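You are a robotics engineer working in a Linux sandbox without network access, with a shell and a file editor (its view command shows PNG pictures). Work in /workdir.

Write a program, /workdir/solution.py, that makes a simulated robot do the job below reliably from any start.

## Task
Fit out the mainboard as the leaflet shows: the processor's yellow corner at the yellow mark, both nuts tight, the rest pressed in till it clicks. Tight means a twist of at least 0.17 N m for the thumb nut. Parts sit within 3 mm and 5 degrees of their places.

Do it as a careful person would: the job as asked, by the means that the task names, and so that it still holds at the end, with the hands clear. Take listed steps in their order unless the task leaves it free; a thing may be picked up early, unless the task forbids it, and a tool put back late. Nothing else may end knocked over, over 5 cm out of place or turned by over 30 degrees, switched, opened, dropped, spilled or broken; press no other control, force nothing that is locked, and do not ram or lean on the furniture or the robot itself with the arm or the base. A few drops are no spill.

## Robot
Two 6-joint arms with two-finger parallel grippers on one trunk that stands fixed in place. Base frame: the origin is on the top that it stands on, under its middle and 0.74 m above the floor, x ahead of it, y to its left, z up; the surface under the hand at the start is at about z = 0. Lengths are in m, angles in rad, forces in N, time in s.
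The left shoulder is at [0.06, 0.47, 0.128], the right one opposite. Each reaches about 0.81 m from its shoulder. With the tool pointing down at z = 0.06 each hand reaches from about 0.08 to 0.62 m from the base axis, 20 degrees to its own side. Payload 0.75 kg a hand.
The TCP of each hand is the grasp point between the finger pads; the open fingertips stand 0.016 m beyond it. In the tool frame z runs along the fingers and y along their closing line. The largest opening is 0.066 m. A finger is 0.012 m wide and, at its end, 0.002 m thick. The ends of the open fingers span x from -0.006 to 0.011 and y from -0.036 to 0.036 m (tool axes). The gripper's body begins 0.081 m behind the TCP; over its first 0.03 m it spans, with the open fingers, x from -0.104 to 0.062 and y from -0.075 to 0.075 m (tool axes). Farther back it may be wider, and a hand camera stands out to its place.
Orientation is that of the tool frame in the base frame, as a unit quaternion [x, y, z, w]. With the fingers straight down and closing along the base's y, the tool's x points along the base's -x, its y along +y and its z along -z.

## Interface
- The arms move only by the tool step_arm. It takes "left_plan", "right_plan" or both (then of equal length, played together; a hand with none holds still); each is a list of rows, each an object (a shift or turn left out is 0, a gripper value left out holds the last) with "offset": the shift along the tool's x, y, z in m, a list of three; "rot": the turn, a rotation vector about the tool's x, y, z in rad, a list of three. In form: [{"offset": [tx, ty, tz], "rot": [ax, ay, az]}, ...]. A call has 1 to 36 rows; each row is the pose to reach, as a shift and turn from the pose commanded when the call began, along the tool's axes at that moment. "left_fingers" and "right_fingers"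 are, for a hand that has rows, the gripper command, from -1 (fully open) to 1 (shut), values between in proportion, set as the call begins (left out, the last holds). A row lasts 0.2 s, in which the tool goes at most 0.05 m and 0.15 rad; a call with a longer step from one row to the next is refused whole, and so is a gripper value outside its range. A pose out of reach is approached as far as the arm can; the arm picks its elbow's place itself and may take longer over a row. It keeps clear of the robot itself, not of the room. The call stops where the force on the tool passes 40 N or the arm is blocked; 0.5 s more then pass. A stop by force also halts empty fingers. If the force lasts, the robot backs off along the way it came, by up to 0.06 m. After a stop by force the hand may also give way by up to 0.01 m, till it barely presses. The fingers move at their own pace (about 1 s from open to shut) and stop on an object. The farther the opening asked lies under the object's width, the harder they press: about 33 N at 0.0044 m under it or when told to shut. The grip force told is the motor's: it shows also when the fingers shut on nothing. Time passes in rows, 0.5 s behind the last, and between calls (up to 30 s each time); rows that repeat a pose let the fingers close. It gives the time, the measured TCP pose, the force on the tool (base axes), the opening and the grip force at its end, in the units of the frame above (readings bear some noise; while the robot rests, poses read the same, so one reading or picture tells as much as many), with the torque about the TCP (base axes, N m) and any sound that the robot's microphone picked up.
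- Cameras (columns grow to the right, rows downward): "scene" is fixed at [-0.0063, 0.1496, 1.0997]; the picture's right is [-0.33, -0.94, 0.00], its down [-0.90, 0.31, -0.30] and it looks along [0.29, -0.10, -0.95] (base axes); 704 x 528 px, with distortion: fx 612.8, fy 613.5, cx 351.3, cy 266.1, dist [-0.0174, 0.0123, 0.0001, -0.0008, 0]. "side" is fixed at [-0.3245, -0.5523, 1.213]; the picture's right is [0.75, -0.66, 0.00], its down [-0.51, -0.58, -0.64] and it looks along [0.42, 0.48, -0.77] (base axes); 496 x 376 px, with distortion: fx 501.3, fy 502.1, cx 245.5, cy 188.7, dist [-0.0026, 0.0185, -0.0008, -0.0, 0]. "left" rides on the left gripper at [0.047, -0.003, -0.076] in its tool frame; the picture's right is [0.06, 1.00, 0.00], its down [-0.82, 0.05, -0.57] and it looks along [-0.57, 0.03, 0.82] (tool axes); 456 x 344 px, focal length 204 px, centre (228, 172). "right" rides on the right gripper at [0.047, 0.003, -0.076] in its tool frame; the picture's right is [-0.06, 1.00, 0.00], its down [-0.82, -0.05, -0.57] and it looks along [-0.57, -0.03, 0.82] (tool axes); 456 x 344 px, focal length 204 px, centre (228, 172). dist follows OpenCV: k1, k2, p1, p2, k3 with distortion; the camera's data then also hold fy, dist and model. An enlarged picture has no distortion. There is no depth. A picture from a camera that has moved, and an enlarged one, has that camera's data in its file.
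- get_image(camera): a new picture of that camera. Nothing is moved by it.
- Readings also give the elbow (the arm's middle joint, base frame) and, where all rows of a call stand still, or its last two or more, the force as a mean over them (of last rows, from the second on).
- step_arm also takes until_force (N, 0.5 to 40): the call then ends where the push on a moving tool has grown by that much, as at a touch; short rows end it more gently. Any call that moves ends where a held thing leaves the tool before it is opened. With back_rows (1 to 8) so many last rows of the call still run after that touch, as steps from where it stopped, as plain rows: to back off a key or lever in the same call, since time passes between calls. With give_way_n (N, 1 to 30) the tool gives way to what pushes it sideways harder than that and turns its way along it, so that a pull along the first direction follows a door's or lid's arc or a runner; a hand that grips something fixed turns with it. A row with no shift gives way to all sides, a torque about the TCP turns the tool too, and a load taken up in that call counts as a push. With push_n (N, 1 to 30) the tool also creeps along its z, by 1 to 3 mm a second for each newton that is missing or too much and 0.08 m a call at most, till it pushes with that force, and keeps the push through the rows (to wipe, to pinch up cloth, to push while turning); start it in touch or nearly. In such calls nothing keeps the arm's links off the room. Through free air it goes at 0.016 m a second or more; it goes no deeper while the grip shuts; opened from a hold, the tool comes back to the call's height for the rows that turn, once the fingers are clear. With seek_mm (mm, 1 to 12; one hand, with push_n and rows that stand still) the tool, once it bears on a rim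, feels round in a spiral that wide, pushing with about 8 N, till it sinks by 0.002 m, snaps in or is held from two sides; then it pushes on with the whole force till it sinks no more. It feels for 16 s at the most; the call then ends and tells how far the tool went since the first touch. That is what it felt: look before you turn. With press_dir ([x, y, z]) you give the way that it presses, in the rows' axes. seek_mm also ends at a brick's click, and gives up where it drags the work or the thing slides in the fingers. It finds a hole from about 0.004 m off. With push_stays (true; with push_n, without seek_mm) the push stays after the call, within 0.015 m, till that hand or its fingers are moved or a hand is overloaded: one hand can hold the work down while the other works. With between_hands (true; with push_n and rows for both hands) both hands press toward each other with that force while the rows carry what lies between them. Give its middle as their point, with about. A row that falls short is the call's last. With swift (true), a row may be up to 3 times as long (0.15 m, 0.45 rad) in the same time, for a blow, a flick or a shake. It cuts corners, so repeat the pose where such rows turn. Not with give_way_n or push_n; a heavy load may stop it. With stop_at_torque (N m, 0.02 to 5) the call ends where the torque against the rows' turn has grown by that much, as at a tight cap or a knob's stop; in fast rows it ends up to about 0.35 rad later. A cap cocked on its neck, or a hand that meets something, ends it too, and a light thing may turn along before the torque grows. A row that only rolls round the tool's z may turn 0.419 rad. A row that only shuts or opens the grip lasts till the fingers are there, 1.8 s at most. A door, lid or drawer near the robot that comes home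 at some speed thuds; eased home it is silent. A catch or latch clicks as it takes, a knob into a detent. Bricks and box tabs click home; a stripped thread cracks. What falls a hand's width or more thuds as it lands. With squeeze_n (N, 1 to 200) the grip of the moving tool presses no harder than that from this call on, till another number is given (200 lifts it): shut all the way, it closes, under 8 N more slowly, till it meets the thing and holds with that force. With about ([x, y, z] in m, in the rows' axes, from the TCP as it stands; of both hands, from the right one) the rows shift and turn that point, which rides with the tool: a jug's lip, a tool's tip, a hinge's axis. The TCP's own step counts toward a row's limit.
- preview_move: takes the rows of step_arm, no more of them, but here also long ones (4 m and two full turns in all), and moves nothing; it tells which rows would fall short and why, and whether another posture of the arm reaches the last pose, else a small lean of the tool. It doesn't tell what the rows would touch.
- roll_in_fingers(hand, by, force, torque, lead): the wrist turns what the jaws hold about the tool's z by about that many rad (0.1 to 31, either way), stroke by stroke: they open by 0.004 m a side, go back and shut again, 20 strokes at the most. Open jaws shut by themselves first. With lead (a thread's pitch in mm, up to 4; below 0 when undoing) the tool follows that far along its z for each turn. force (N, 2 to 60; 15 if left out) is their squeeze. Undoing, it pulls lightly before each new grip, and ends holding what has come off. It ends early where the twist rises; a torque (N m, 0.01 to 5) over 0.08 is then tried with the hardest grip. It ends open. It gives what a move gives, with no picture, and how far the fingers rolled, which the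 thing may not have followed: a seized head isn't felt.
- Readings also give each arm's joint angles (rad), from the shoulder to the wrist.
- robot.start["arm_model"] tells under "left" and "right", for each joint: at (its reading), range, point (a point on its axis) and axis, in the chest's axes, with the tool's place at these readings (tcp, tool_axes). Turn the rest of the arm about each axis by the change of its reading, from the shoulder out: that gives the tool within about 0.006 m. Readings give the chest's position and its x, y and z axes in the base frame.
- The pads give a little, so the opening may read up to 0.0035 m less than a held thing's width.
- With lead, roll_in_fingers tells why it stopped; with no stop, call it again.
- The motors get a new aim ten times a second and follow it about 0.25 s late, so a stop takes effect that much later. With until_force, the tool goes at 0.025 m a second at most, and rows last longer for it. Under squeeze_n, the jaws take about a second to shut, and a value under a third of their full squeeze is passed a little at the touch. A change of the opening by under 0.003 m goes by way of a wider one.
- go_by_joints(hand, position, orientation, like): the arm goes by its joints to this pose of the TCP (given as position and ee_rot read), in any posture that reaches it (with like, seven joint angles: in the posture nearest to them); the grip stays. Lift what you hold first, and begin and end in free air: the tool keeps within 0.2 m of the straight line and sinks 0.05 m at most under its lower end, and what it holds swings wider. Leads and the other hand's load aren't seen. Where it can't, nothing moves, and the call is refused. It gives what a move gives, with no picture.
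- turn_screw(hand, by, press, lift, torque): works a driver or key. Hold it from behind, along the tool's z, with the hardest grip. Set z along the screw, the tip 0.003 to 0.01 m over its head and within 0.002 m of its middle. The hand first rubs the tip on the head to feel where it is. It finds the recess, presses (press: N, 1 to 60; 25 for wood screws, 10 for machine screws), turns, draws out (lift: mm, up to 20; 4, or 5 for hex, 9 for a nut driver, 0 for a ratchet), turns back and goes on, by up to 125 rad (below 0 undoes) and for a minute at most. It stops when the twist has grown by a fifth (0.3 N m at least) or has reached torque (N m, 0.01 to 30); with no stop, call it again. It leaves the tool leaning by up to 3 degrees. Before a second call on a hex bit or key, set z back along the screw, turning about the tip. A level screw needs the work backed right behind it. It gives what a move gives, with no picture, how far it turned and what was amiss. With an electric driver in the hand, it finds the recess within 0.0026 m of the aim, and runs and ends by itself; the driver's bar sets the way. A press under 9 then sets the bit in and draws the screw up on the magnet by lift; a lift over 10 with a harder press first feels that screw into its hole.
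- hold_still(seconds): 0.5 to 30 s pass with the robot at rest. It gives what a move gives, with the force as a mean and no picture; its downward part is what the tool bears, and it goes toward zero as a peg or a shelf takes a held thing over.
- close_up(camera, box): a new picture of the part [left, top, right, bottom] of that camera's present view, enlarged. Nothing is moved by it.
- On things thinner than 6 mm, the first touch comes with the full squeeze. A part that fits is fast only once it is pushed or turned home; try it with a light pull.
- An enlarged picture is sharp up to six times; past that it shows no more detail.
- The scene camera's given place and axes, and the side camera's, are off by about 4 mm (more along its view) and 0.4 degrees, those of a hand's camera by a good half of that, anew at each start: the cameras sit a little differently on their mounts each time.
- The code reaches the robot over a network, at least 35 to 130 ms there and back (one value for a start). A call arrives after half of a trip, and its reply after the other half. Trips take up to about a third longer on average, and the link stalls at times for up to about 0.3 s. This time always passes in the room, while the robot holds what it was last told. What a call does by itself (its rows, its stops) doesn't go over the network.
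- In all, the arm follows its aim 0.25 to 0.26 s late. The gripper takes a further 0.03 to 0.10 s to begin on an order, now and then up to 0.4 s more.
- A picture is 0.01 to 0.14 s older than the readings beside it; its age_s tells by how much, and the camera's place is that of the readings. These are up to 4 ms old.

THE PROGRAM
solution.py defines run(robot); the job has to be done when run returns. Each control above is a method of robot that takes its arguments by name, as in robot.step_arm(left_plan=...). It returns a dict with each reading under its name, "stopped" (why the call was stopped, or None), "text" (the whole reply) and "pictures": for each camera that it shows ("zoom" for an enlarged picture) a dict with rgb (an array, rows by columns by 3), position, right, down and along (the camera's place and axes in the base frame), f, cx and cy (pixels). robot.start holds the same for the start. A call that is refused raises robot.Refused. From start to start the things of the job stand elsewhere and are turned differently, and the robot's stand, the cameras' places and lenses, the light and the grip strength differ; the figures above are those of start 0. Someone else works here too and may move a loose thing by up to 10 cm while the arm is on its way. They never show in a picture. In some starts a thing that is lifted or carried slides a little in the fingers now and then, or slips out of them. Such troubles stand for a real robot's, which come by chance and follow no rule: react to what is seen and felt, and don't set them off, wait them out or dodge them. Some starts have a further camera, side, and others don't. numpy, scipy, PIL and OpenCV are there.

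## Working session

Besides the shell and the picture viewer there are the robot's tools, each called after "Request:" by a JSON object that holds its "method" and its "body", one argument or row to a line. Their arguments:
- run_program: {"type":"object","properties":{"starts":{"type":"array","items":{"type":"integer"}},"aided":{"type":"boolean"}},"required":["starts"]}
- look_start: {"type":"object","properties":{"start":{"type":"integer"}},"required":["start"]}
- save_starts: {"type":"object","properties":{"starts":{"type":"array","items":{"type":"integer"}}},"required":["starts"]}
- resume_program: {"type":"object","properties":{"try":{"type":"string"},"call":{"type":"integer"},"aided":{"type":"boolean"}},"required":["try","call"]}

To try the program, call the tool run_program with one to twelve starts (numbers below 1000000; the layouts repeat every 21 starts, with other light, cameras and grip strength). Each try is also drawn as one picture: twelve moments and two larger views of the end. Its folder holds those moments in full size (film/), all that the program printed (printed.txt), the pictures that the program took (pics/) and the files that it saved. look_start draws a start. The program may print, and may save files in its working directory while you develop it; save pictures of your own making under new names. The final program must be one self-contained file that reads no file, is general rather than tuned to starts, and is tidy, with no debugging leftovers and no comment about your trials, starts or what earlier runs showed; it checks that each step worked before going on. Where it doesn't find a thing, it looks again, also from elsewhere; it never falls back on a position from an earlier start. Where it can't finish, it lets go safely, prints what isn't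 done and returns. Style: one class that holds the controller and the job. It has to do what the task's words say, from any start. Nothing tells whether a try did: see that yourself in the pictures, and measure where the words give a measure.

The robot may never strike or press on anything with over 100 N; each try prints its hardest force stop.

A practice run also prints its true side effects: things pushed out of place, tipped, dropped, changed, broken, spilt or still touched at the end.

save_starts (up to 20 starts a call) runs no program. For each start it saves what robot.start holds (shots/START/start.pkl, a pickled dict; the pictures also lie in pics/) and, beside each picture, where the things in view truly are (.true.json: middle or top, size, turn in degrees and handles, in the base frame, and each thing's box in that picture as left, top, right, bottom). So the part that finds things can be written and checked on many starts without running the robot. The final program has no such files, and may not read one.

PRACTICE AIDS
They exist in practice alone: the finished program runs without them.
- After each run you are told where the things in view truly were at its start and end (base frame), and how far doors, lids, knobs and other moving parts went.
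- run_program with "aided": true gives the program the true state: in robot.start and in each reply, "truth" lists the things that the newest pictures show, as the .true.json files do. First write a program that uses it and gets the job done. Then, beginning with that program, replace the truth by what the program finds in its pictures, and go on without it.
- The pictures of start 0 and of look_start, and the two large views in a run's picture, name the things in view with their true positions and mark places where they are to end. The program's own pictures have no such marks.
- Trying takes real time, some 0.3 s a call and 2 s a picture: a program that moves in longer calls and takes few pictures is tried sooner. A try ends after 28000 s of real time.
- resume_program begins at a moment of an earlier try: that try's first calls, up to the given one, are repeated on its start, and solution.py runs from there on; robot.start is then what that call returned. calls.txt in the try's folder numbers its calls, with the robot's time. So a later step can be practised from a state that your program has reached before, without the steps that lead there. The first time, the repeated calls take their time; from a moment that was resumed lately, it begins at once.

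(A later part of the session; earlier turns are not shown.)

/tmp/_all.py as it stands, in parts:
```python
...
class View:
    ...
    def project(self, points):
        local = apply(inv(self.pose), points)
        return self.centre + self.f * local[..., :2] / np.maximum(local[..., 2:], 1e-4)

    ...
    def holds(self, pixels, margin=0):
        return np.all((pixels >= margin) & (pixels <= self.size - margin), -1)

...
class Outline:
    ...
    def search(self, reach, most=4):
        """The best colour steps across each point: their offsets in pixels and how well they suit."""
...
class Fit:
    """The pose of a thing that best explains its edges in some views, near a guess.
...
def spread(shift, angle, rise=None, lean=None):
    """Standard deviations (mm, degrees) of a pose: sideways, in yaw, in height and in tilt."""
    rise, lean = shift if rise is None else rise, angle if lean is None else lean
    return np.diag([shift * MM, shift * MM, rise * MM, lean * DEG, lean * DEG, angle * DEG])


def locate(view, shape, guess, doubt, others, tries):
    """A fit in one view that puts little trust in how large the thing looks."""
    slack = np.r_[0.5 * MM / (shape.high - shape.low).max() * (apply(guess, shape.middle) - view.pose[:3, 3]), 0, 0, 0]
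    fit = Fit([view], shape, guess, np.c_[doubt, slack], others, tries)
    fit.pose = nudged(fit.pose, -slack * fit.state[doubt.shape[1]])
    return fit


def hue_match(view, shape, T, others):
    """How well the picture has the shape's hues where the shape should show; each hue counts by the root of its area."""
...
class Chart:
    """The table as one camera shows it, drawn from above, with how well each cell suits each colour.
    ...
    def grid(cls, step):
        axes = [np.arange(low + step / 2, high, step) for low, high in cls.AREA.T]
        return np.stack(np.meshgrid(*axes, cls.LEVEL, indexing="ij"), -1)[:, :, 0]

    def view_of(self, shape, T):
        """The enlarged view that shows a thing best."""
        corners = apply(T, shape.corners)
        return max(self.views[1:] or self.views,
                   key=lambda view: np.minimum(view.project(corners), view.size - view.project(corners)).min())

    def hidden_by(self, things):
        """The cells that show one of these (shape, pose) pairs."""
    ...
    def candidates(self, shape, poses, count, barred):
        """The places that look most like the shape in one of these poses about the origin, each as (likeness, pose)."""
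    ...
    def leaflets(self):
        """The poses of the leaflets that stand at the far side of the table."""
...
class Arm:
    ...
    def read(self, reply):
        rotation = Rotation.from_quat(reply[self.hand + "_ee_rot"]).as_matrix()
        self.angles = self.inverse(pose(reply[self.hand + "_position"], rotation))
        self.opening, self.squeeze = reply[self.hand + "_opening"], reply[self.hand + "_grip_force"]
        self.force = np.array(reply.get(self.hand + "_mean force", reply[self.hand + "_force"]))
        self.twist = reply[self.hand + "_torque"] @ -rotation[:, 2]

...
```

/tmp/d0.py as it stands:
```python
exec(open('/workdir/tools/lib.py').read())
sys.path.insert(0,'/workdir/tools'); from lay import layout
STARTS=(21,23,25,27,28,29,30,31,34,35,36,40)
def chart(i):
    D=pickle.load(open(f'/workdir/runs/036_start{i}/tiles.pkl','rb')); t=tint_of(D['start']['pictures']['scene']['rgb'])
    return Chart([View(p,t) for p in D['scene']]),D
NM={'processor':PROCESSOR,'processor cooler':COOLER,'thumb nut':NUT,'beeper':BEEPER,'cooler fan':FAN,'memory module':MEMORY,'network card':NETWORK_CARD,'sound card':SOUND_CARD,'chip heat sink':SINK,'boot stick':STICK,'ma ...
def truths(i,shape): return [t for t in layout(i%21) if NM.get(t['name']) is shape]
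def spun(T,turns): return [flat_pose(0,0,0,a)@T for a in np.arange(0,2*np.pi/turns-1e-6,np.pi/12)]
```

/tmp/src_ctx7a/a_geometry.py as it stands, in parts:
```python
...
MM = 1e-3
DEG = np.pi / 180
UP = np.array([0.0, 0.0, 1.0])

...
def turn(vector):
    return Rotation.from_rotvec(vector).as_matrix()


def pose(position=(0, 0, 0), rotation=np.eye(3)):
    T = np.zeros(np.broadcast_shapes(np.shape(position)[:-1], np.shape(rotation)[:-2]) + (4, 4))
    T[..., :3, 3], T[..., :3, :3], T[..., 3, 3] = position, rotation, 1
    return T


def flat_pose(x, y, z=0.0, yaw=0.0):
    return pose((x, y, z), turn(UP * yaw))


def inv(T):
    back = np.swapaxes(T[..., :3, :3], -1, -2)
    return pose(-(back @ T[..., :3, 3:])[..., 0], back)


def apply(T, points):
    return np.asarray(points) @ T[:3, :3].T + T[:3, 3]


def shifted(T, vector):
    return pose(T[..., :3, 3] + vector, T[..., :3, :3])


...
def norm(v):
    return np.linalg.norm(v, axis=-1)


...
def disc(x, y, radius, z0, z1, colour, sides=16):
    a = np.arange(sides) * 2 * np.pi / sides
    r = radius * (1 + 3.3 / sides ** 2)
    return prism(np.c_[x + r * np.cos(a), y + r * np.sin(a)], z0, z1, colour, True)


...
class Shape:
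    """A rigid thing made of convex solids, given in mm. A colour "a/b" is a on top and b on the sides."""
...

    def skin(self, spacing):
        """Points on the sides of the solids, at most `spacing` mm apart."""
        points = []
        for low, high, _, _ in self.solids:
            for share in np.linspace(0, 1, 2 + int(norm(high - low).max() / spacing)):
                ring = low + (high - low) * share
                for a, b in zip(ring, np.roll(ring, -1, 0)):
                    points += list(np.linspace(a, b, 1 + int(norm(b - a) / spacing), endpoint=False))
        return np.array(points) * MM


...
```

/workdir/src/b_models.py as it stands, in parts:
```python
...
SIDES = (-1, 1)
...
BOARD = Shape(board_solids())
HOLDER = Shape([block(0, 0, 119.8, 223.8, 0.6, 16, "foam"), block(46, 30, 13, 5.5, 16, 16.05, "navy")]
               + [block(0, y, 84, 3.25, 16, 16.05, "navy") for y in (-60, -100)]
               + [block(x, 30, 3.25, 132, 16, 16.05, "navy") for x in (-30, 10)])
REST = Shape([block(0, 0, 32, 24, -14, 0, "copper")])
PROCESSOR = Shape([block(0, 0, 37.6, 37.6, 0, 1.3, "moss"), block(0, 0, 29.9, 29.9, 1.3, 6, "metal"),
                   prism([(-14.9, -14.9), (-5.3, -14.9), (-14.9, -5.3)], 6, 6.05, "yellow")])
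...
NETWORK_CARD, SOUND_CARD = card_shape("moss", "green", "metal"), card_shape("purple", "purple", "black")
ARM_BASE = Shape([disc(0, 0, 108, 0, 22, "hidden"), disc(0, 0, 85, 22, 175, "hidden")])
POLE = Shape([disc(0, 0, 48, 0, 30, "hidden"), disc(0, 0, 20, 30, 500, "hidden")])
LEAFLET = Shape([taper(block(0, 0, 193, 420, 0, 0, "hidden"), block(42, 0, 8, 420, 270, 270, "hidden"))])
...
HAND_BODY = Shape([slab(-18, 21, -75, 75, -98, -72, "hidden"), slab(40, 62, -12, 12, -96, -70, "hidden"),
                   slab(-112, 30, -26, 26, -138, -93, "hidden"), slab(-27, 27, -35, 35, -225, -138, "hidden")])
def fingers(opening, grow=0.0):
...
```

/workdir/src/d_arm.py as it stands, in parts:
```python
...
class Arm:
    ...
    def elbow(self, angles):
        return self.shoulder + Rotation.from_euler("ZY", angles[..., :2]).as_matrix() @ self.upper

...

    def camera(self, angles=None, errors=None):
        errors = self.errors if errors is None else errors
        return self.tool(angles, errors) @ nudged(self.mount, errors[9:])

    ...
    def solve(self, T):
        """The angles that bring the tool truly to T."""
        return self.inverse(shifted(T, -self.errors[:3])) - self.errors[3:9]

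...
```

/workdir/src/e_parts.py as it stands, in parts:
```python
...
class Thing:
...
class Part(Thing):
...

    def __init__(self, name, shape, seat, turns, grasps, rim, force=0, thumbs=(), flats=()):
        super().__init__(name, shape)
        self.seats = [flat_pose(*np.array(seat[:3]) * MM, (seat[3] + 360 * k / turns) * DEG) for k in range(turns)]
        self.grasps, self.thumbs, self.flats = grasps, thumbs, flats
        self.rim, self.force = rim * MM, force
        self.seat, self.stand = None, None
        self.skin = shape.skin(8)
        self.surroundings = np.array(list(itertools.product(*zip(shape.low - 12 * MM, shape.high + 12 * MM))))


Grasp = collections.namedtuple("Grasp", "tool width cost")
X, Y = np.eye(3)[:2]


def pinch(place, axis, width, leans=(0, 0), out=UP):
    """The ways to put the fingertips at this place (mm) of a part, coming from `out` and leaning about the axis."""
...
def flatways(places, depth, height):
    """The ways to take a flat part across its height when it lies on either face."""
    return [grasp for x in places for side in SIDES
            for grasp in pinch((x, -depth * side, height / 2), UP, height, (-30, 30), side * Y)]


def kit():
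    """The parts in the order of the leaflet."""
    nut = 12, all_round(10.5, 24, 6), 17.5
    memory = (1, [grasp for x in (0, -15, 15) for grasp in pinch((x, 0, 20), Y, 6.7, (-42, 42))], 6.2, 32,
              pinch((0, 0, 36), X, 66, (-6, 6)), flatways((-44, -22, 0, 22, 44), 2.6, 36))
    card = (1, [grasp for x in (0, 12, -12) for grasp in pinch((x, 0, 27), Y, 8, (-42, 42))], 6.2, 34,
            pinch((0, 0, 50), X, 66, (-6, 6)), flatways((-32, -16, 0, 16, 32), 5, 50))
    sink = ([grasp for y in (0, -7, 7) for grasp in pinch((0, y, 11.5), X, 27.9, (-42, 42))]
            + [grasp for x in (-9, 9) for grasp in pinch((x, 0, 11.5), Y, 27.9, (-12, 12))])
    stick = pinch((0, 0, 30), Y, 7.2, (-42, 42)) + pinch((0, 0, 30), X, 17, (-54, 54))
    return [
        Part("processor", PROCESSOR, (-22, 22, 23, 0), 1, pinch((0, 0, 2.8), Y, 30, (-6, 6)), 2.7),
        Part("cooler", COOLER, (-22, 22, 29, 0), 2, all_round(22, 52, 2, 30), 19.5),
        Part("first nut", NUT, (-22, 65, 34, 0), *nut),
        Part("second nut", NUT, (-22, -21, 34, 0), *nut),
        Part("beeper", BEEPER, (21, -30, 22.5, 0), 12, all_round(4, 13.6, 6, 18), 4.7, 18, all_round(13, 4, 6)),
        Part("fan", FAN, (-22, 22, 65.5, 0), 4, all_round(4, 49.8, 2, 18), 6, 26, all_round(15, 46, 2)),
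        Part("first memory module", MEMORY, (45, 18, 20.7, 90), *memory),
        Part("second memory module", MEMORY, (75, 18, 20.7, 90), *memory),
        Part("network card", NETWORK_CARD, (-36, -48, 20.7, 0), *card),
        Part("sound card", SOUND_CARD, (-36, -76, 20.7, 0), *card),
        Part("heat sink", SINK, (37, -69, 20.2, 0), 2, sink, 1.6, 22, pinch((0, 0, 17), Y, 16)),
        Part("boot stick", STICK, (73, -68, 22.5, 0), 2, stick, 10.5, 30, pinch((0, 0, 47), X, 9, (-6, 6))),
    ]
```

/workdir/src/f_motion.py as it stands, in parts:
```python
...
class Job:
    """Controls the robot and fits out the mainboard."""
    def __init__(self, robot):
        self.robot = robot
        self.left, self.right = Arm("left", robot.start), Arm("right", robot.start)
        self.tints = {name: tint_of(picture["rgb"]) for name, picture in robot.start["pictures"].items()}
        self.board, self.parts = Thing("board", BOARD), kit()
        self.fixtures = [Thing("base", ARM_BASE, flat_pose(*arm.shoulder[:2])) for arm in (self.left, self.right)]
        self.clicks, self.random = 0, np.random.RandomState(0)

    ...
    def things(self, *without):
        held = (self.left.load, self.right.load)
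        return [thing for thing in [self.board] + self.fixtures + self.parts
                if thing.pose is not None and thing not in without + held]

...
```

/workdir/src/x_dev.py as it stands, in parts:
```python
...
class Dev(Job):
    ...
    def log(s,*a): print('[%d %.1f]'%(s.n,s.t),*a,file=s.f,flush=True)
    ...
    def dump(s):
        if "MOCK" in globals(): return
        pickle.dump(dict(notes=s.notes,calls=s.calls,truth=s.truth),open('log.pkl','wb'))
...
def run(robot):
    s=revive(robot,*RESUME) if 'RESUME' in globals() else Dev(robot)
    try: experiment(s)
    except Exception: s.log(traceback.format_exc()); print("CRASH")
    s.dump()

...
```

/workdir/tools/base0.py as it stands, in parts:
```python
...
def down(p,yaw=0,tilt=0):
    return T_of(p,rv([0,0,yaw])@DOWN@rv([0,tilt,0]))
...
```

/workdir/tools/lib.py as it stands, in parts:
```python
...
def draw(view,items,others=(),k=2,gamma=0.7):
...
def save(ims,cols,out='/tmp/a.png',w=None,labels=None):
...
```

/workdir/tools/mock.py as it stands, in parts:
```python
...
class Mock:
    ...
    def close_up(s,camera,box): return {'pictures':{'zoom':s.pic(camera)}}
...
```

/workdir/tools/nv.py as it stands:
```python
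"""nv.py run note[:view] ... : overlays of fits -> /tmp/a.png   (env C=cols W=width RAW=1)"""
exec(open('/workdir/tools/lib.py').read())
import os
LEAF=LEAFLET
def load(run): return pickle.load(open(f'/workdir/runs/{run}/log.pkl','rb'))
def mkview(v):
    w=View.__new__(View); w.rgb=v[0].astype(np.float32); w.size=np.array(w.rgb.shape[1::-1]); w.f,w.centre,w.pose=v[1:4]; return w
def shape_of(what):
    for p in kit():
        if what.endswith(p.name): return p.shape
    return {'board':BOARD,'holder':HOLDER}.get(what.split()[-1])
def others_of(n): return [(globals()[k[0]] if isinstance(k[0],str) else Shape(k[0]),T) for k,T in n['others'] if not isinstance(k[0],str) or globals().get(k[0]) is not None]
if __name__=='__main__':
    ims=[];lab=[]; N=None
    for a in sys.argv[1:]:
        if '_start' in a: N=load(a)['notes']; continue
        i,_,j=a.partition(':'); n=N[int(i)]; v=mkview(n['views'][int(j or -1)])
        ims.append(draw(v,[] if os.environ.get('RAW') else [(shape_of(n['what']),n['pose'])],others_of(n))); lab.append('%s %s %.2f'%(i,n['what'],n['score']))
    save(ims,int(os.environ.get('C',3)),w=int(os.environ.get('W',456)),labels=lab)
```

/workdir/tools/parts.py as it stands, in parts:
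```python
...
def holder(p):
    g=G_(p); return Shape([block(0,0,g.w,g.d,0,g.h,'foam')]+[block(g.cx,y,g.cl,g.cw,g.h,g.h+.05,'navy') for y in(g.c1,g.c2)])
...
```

```bash
cd /workdir; cat > /tmp/w.py <<'E'
exec(open('/tmp/d0.py').read())
ims=[]
for i in STARTS:
    D=pickle.load(open(f'/workdir/runs/036_start{i}/tiles.pkl','rb')); ims.append((255*(D['scene'][0]['rgb']/255.)**.7).astype(np.uint8)); print(i,np.round(D['scene'][0]['position'],2),len(D['scene']),'side' in D)
save(ims,3,w=560,labels=STARTS)
E
python3 /tmp/w.py; ls -la --time-style=full-iso runs/036_start*/tiles.pkl | awk '{print $7,$9}'; for r in 035_start1 035_start4 035_start7 035_start12; do stat -c '%w %y' runs/$r/log.txt; tail -1 runs/$r/log.txt | cut -c1-40; done
```

```text
21 [ 0.13 -0.03  1.14] 5 True
23 [0.06 0.09 1.17] 5 True
25 [-0.17 -0.11  1.44] 5 True
27 [0.05 0.89 0.63] 10 True
28 [0.   0.06 1.11] 10 True
29 [0.31 0.32 1.  ] 7 True
30 [0.14 0.01 1.21] 7 True
31 [ 0.27 -0.16  1.2 ] 7 True
34 [0.1  0.2  1.04] 10 True
35 [ 0.09 -0.12  0.98] 7 True
36 [-0.06  0.28  0.94] 10 True
40 [0.02 0.16 1.01] 10 True
15:07:00.545895908 runs/036_start21/tiles.pkl
15:07:26.501894742 runs/036_start23/tiles.pkl
15:06:21.909897643 runs/036_start25/tiles.pkl
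15:07:34.245894395 runs/036_start27/tiles.pkl
15:06:29.433897305 runs/036_start28/tiles.pkl
15:07:05.477895686 runs/036_start29/tiles.pkl
15:07:27.333894705 runs/036_start30/tiles.pkl
15:06:27.685897384 runs/036_start31/tiles.pkl
15:07:09.593895502 runs/036_start34/tiles.pkl
15:07:06.629895635 runs/036_start35/tiles.pkl
15:07:35.405894342 runs/036_start36/tiles.pkl
15:06:36.513896987 runs/036_start40/tiles.pkl
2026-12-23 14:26:40.723208761 +0000 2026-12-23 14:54:24.397929866 +0000
[984 1269.3] TROUBLE the arm was stopped
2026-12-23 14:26:41.018004566 +0000 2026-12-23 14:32:08.125989876 +0000
[203 260.8] TROUBLE it does not go in
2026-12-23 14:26:40.518004589 +0000 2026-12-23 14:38:59.737971391 +0000
[410 583.2] TROUBLE the board is not whe
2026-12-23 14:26:41.242004556 +0000 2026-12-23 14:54:25.045929837 +0000
[885 1242.0] DONE boot stick
```

View /tmp/a.png

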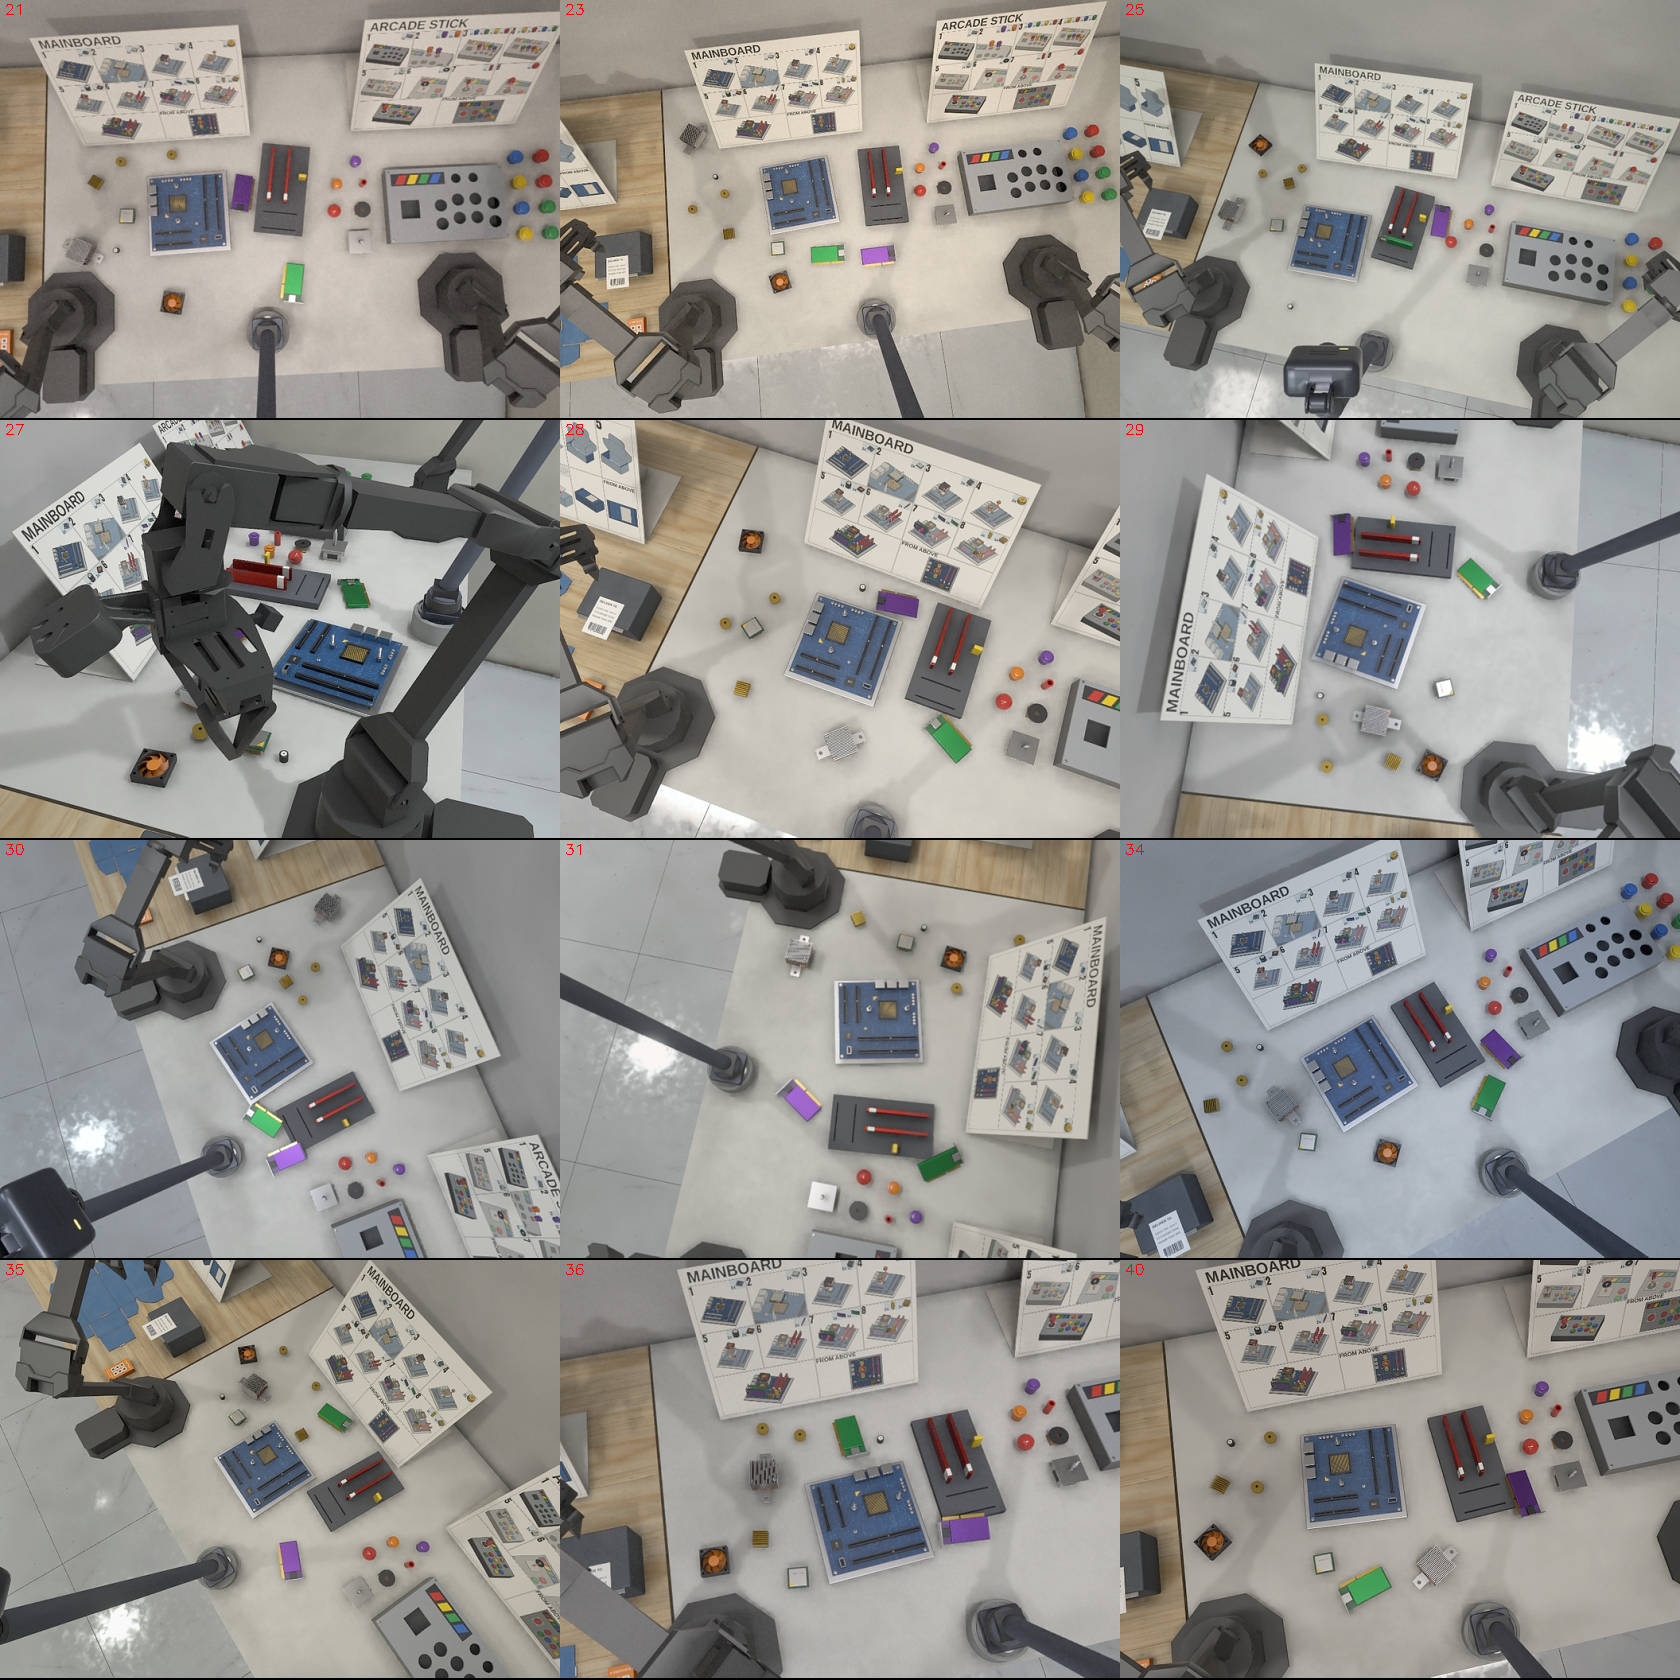

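```bash
cd /workdir; cp -r src /tmp/src_ctx8a
python3 - <<'E'
import re
def sub(f,a,b,n=1):
    s=open(f).read(); assert s.count(a)>=1,(f,a); open(f,'w').write(s.replace(a,b) if n==0 else s.replace(a,b,n))
sub('src/b_models.py','''POLE = Shape(''','''LINK = Shape([disc(0, 0, 48, -40, 340, "hidden")])
POLE = Shape(''')
sub('src/d_arm.py','''    def camera(self, angles=None''','''    def body(self):
        """The arm's links and hand as (shape, pose) pairs."""
        tool = self.tool()
        joints = [self.shoulder, self.elbow(self.angles), apply(tool, -self.palm * UP)]
        return ([(LINK, pose(a, swing(UP, b - a))) for a, b in zip(joints, joints[1:])]
                + [(HAND_BODY, tool), (fingers(self.opening, 3), tool)])

    def camera(self, angles=None''')
sub('src/a_geometry.py','''def pose(position''','''def swing(start, end):
    """The shortest turn from one direction to another."""
    axis = np.cross(start, end) + (1e-9, 0, 0)
    return turn(axis / norm(axis) * np.arctan2(norm(axis), start @ end))


def pose(position''')
sub('src/a_geometry.py','''UP = np.array([0.0, 0.0, 1.0])''','''X, Y, UP = np.eye(3)''')
sub('src/e_parts.py','''X, Y = np.eye(3)[:2]
''','')
sub('src/b_models.py','''    def skin(self, spacing):''','''    def resting(self, down):
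        """The pose in which it rests over the origin with this direction of its own pointing down."""
        R = swing(down, -UP)
        return pose(-R @ self.middle * (1, 1, 0) - UP * (self.corners @ R[2]).min(), R)

    def skin(self, spacing):''') if False else None
sub('src/a_geometry.py','''    def skin(self, spacing):''','''    def resting(self, down):
        """The pose in which it rests over the origin with this direction of its own pointing down."""
        R = swing(down, -UP)
        return pose(-R @ self.middle * (1, 1, 0) - UP * (self.corners @ R[2]).min(), R)

    def skin(self, spacing):''')
E
cat > src/g_finding.py <<'E'

    # ------------------------------------------------------------ finding things

    def chart(self, camera, whole, zoom):
        """Enlarged pictures of all the table that a camera shows."""
        pixels = whole.project(Chart.grid(0.02).reshape(-1, 3))
        pixels, size = pixels[whole.holds(pixels)], whole.size / zoom
        low, high = pixels.min(0), np.maximum(pixels.max(0) - size, 0)
        corners = itertools.product(*(np.linspace(min(a, b), b, 2 + int((b - a) / (0.78 * side)))
                                      for a, b, side in zip(low, high, size)))
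        boxes = [(0, 0, *whole.size)] + [(*corner, *(corner + size)) for corner in corners
                                         if np.all(abs(pixels - corner - size / 2) < 0.4 * size, 1).any()]
        return [self.close_up(camera, box) for box in boxes]

    def identify(self, chart, blinds):
        """Finds in a chart the parts that have no place yet, the larger ones first. `blinds` only block the view."""
        for usual in (True, False):
            for part in sorted(self.lost(), key=lambda part: -norm(part.shape.high - part.shape.low)):
                others = self.pairs(part.stand) + blinds
                board = chart.hidden_by([(BOARD, self.board.pose)])
                barred = chart.hidden_by(self.pairs(self.board, self.holder, part.stand) + blinds)
                rests = [flat_pose(0, 0, 0, yaw) @ T for T in (part.rests if usual else part.faces)
                         for yaw in np.arange(0, 2 * np.pi / (len(part.seats) if T[2, 2] > 0.9 else 1) - 1e-6, 0.262)]
                guesses = chart.candidates(part.shape, rests, 4, barred | board)
                if not usual:
                    guesses += chart.candidates(part.shape, [shifted(T, UP * 0.024) for T in rests], 3, barred | ~board)
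                elif self.holder.pose is not None:
                    slots = [self.holder.pose @ slot for slot in part.slots]
                    guesses += [(0.5, T) for T in slots if not any(
                        norm(T[:3, 3] - other.pose[:3, 3]) < 0.01 for other in self.parts if other.pose is not None)]
                merits = []
                for likeness, T in guesses:
                    view, square = chart.view_of(part.shape, T), usual and T[2, 2] > 0.9
                    doubt = spread(1.5, 1, 0.4, 0.5) if likeness == 0.5 else spread(4, 6, *((0.4, 0.1) if square else (4, 8)))
                    fit = locate(view, part.shape, T, doubt, others, 600)
                    merits.append((likeness * fit.score * hue_match(view, part.shape, fit.pose, others), fit.pose, likeness, fit.score))
                merits.sort(key=lambda pair: -pair[0])
                self.log(part.name, usual, [(np.round(m[0], 3), np.round(m[2:], 2), np.round(apply(m[1], part.shape.middle), 3)) for m in merits[:3]])
                self.last_merits = getattr(self, 'last_merits', {}); self.last_merits[part.name, usual] = merits
                if merits[0][0] > 0.03:
                    part.pose = merits[0][1]

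    def lost(self):
        return [part for part in self.parts if part.pose is None]

    def pairs(self, *without):
        return [(thing.shape, thing.pose) for thing in self.things(*without)]
E
python3 - <<'E'
def sub(f,a,b,n=1):
    s=open(f).read(); assert s.count(a)>=1,(f,a); open(f,'w').write(s.replace(a,b) if n==0 else s.replace(a,b,n))
f='/workdir/src/e_parts.py'
sub(f,'''force=0, thumbs=(), flats=()):''','''force=0, thumbs=(), flats=(), slots=()):''')
sub(f,'''        self.seat, self.stand = None, None
''','''        self.seat, self.stand = None, None
        self.slots = [flat_pose(0, 0, 0, a) @ flat_pose(*np.array(slot[:3]) * MM, slot[3] * DEG + b)
                      for slot in slots for a in (0, np.pi) for b in (0, np.pi)[:3 - turns]]
        self.faces = [shape.resting(down) for down in (-UP, Y, -Y, X, -X, UP)]
        self.rests = self.faces[1:3] if slots else self.faces[:1]
        if shape is PROCESSOR:
            self.rests = [pose(-REST.low * UP)]
        if shape in (NETWORK_CARD, SOUND_CARD):
            self.rests = [shape.resting(side * Y + lean * UP) for side in SIDES for lean in (-0.4, 0, 0.4)]
''')
sub(f,'''flatways((-44, -22, 0, 22, 44), 2.6, 36))''','''flatways((-44, -22, 0, 22, 44), 2.6, 36),
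              [(-30, 30, 10, 90), (10, 30, 10, 90)])''')
sub(f,'''flatways((-32, -16, 0, 16, 32), 5, 50))''','''flatways((-32, -16, 0, 16, 32), 5, 50), [(0, -60, 10, 0), (0, -100, 10, 0)])''')
sub(f,'''pinch((0, 0, 47), X, 9, (-6, 6))),''','''pinch((0, 0, 47), X, 9, (-6, 6)),
             slots=[(46, 30, 5, 0)]),''')
f='/workdir/src/f_motion.py'
sub(f,'''self.board, self.parts = Thing("board", BOARD), kit()''','''self.board, self.holder, self.parts = Thing("board", BOARD), Thing("holder", HOLDER), kit()''')
sub(f,'''        self.clicks, self''','''        self.fixtures.append(Thing("pole", POLE, np.eye(4)))
        self.clicks, self''')
sub(f,'''[self.board] + self.fixtures''','''[self.board, self.holder] + self.fixtures''')
E
cat > /tmp/v2.py <<'E'
exec(open('/tmp/d0.py').read())
import os
class R: pass
def job(i):
    C,D=chart(i); r=R(); r.start=D['start']; s=Job(r); s.log=lambda *a:None
    for a in(s.left,s.right):
        side=np.sign(a.shoulder[1]); a.angles=a.solve(pose((0.2, 0.6 * side, 0.3), turn(UP * 0.75 * side) @ turn((0, np.pi, 0))))
    return s,C,D
if __name__=='__main__':
  for i in map(int,sys.argv[1:]):
    t0=time.time(); s,C,D=job(i); blinds=s.left.body()+s.right.body()
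    s.fixtures+=[Thing('leaflet',LEAFLET,T) for T in C.leaflets()]; out=[str(i)]
    for t in(s.board,s.holder):
        o=s.pairs()+blinds; c=C.candidates(t.shape,spun(np.eye(4),1+(t is s.holder)),2,C.hidden_by(o)); f=Fit(C.views[:1],t.shape,c[0][1],spread(4,6,.1,.05),o,800); t.pose=f.pose
        out.append('%s %.0f/%.0f|%.0f'%(t.name,c[0][0]*100,f.score*100,c[1][0]*100))
    s.identify(C,blinds); tb=truths(i,BOARD)[0]; corr=flat_pose(*tb['centre'][:2],0,tb['yaw']*DEG)@inv(s.board.pose)
    for p in s.parts:
        M=s.last_merits[p.name,True]; d=[min(norm(apply(corr@m[1],p.shape.middle)[:2]-t['centre'][:2]) for t in truths(i,p.shape)) for m in M]
        g=[m for m,x in zip(M,d) if x<.012]; b=[m for m,x in zip(M,d) if x>.02]
        out.append('%s %s|%.0f%s'%(p.name.split()[-1][:4],'%.0f'%(g[0][0]*1e3) if g else '--',b[0][0]*1e3 if b else 0,'' if d[0]<.012 and p.pose is M[0][1] else ' BAD'))
    print('; '.join(out),'%.0fs'%(time.time()-t0),flush=True)
    pickle.dump(({t.name:t.pose for t in s.things()},s.last_merits),open(f'/tmp/sv{i}.pkl','wb'))
E
export OMP_NUM_THREADS=1; (python3 /tmp/v2.py 21 23 25 27 28 29 > /tmp/o1 2>&1 &  python3 /tmp/v2.py 30 31 34 35 36 40 > /tmp/o2 2>&1; wait); cat /tmp/o1 /tmp/o2
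```

```text
21; board 75/68|18; holder 44/37|26; proc 333|58; cool --|41 BAD; nut 817|50; nut 784|50; beep 489|35; fan 163|12; modu 150|12; modu 148|12; card 308|50; card 626|123; sink 363|128; stic 331|78 21s
23; board 70/64|17; holder 50/42|30; proc 400|17; cool 281|76; nut 835|0; nut 824|29; beep 398|50; fan 170|14; modu 230|2; modu 180|2; card 532|76; card 454|60; sink 264|120; stic 427|83 23s
25; board 71/59|18; holder 38/38|24; proc 387|20; cool 243|84; nut 816|41; nut 787|41; beep 566|72; fan 258|15; modu 223|5; modu 212|5; card 360|42; card 703|122; sink 445|128; stic 443|66 24s
27; board 53/52|17; holder 26/25|24; proc 341|32; cool --|3 BAD; nut --|8 BAD; nut --|8 BAD; beep 527|74; fan 365|0; modu --|6 BAD; modu --|25 BAD; card 413|195; card --|18 BAD; sink --|14 BAD; stic --|17 BAD 67s
28; board 79/69|18; holder 53/39|31; proc 361|14; cool 261|19; nut 823|14; nut 811|25; beep 572|131; fan 268|130; modu 256|7; modu 165|7; card 757|109; card 631|119; sink 310|96; stic 429|75 22s
29; board 75/67|19; holder 46/31|27; proc 84|40; cool --|61 BAD; nut 687|4; nut 648|5; beep 587|91; fan 146|18; modu 286|3; modu 246|2; card 435|85; card 361|77; sink 307|65; stic 419|59 21s
30; board 75/61|19; holder 43/29|26; proc 220|11; cool --|28 BAD; nut 802|32; nut 788|33; beep 522|75; fan 262|12; modu 164|6; modu 157|6; card 205|59; card 102|30; sink 454|86; stic 397|86 21s
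31; board 68/72|16; holder 44/36|27; proc 253|29; cool 166|38; nut 766|15; nut 737|40; beep 547|62; fan 207|15; modu 157|3; modu 130|3; card --|7 BAD; card 268|56; sink 416|137; stic 278|196 34s
34; board 63/64|20; holder 43/36|26; proc 430|19; cool --|37 BAD; nut 828|15; nut 814|15; beep 453|61; fan 258|18; modu 278|1; modu 196|1; card 629|96; card 672|121; sink 294|87; stic 455|79 21s
35; board 71/66|18; holder 44/38|29; proc 317|52; cool --|75 BAD; nut 802|43; nut 724|43; beep 464|75; fan 262|204; modu 210|2; modu 169|12; card 571|101; card 476|78; sink 326|99; stic 429|141 22s
36; board 69/69|20; holder 45/29|26; proc 434|13; cool 315|30; nut 817|11; nut 753|11; beep 605|76; fan 277|29; modu 276|1; modu 271|2; card 673|94; card 528|72; sink 217|76; stic 419|119 23s
40; board 66/70|19; holder 53/31|31; proc 452|30; cool 137|21; nut 787|21; nut --|115 BAD; beep 532|65; fan 227|12; modu 271|5; modu 241|5; card 521|69; card 374|46; sink --|92 BAD; stic 379|55 24s
```

```bash
cd /workdir; cat > /tmp/v3.py <<'E'
exec(open('/tmp/v2.py').read().split("if __name__")[0])
name=sys.argv[1]; ims=[];lab=[]
for i in map(int,sys.argv[2:]):
    C,D=chart(i); P,M=pickle.load(open(f'/tmp/sv{i}.pkl','rb')); p=[p for p in kit() if p.name==name][0]; tb=truths(i,BOARD)[0]; corr=P['board']@inv(flat_pose(*tb['centre'][:2],0,tb['yaw']*DEG))
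    t=truths(i,p.shape)[0]; c=apply(corr,t['centre']); m=min(M[name,True],key=lambda m:norm(apply(m[1],p.shape.middle)-c)); v=C.view_of(p.shape,pose(c)); im=draw(v,[(p.shape,m[1])],k=2)
    px=(v.project(c)*2).astype(int); r=int(v.f*.075/norm(c-v.pose[:3,3])*2); im=np.pad(im,((r,r),(r,r),(0,0)))[px[1]+r//4:px[1]+2*r-r//4,px[0]:px[0]+2*r]; ims.append(im); lab.append('%d l%.2f s%.2f d%.0f'%(i,m[2],m[3],1e3*norm(apply(m[1],p.shape.middle)-c)))
save(ims,4,w=400,labels=lab)
E
python3 /tmp/v3.py cooler 21 23 25 28 29 30 31 34 35 36 40
```

```text
(no output)
```

View /tmp/a.png

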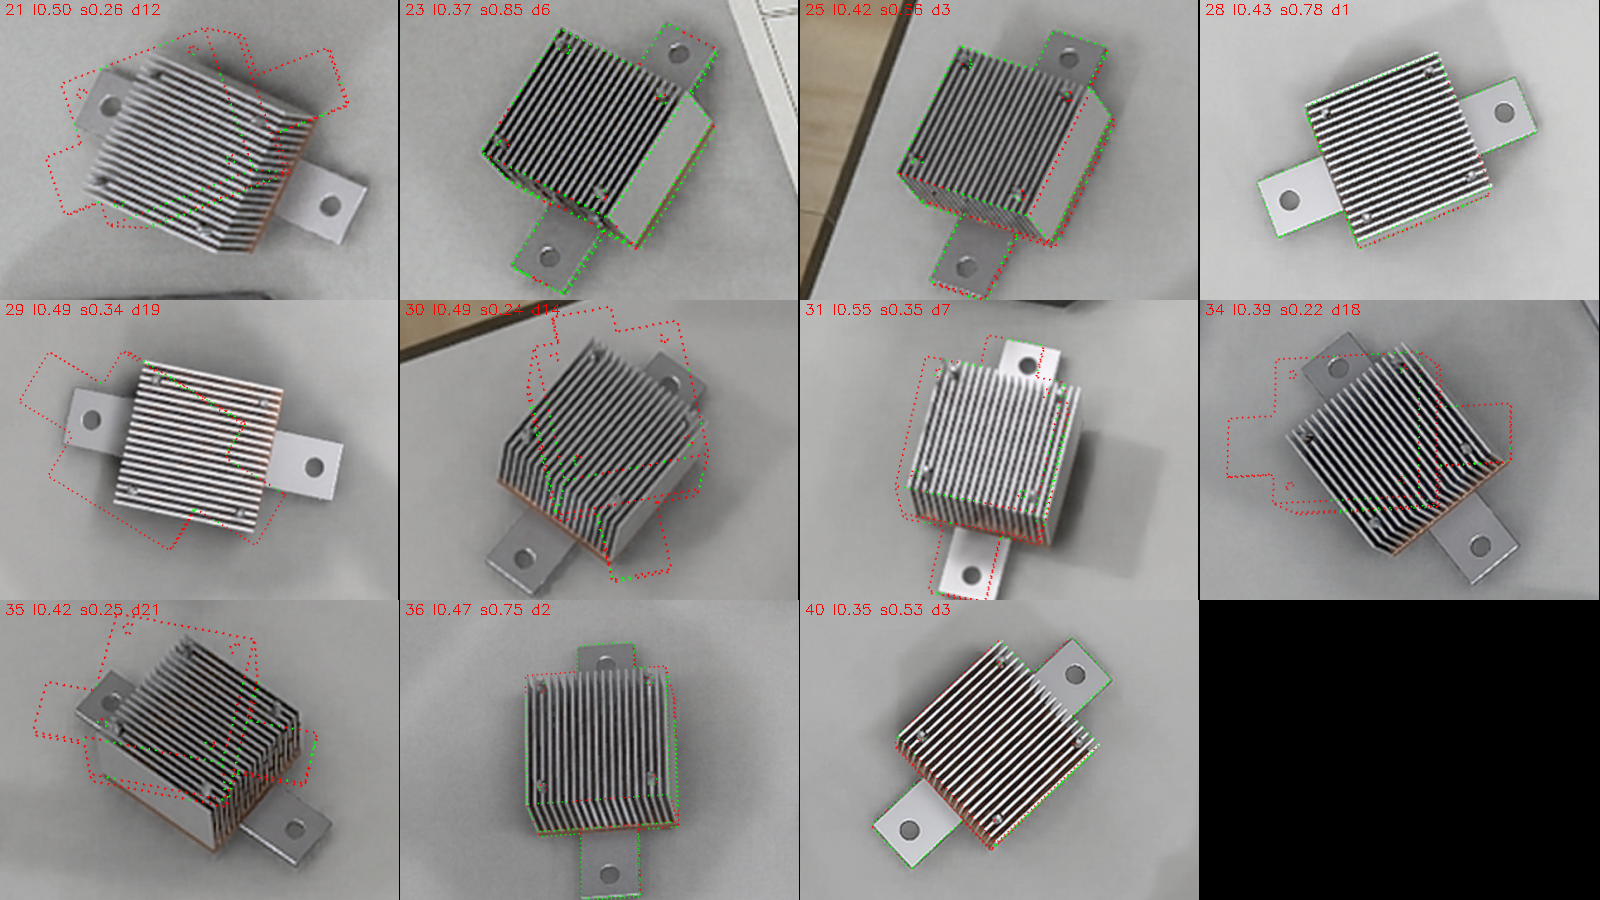

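```bash
cd /workdir; grep -h "fit.* cooler" runs/035_start12/log.txt runs/035_start7/log.txt runs/035_start1/log.txt | cut -c1-60 | head -20; python3 - <<'E'
import subprocess,re
a=[]
for r in('035_start12','035_start7','035_start1'):
    L=[l for l in open(f'/workdir/runs/{r}/log.txt') if re.search(r'fit \d+ (held |seated )?cooler',l)]; n=[re.search(r'fit (\d+)',l)[1] for l in L]; a+=[r,n[0],n[-1]]
subprocess.run(['python3','tools/nv.py']+a,env=dict(C='3',W='600',PATH='/usr/bin:/usr/local/bin'))
E
```

```text
[75 132.6] fit 20 cooler score 0.58 count 162 sd [0.14 0.09 
[77 134.5] fit 21 cooler score 0.51 count 170 sd [0.13 0.09 
[84 146.6] fit 22 held cooler score 0.45 count 212 sd [0.15 
[90 152.0] fit 24 held cooler score 0.44 count 223 sd [0.14 
[113 179.0] fit 27 seated cooler score 0.48 count 250 sd [0.
[76 130.2] fit 20 cooler score 0.37 count 156 sd [0.12 0.13 
[78 132.0] fit 21 cooler score 0.46 count 175 sd [0.1  0.1  
[86 144.0] fit 22 held cooler score 0.65 count 179 sd [0.1  
[92 149.1] fit 24 held cooler score 0.62 count 173 sd [0.11 
[109 167.3] fit 27 seated cooler score 0.67 count 256 sd [0.
[128 179.6] fit 28 cooler score 0.50 count 159 sd [0.14 0.1 
[130 181.1] fit 29 cooler score 0.48 count 161 sd [0.14 0.09
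[138 192.1] fit 30 held cooler score 0.56 count 191 sd [0.11
[144 196.8] fit 32 held cooler score 0.58 count 188 sd [0.11
[163 216.4] fit 35 seated cooler score 0.68 count 236 sd [0.Traceback (most recent call last):
  File "<stdin>", line 5, in <module>
    with Popen(*popenargs, **kwargs) as process:
         ~~~~~^^^^^^^^^^^^^^^^^^^^^^
    self._execute_child(args, executable, preexec_fn, close_fds,
    ~~~~~~~~~~~~~~~~~~~^^^^^^^^^^^^^^^^^^^^^^^^^^^^^^^^^^^^^^^^^
                        pass_fds, cwd, env,
                        ^^^^^^^^^^^^^^^^^^^
    ...<5 lines>...
                        gid, gids, uid, umask,
                        ^^^^^^^^^^^^^^^^^^^^^^
                        start_new_session, process_group)
                        ^^^^^^^^^^^^^^^^^^^^^^^^^^^^^^^^^
    raise child_exception_type(errno_num, err_msg, err_filename)
FileNotFoundError: [Errno 2] No such file or directory: 'python3'
```

View /tmp/a.png

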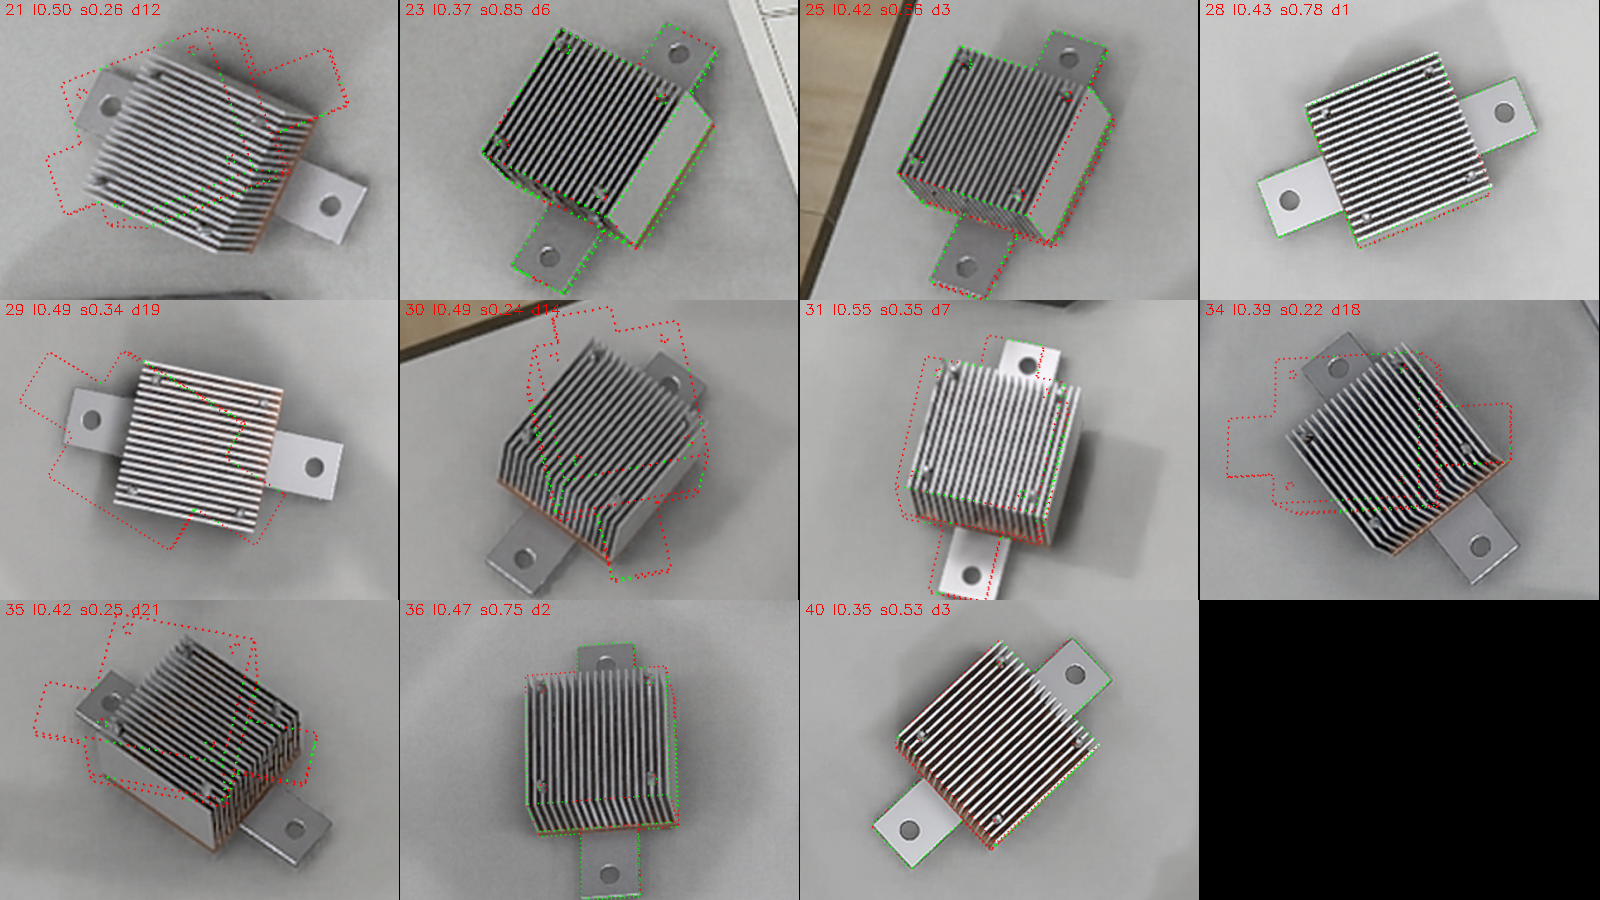

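```bash
cd /workdir; C=3 W=520 python3 tools/nv.py 035_start12 20 22 27 035_start7 20 22 27
```

```text
(no output)
```

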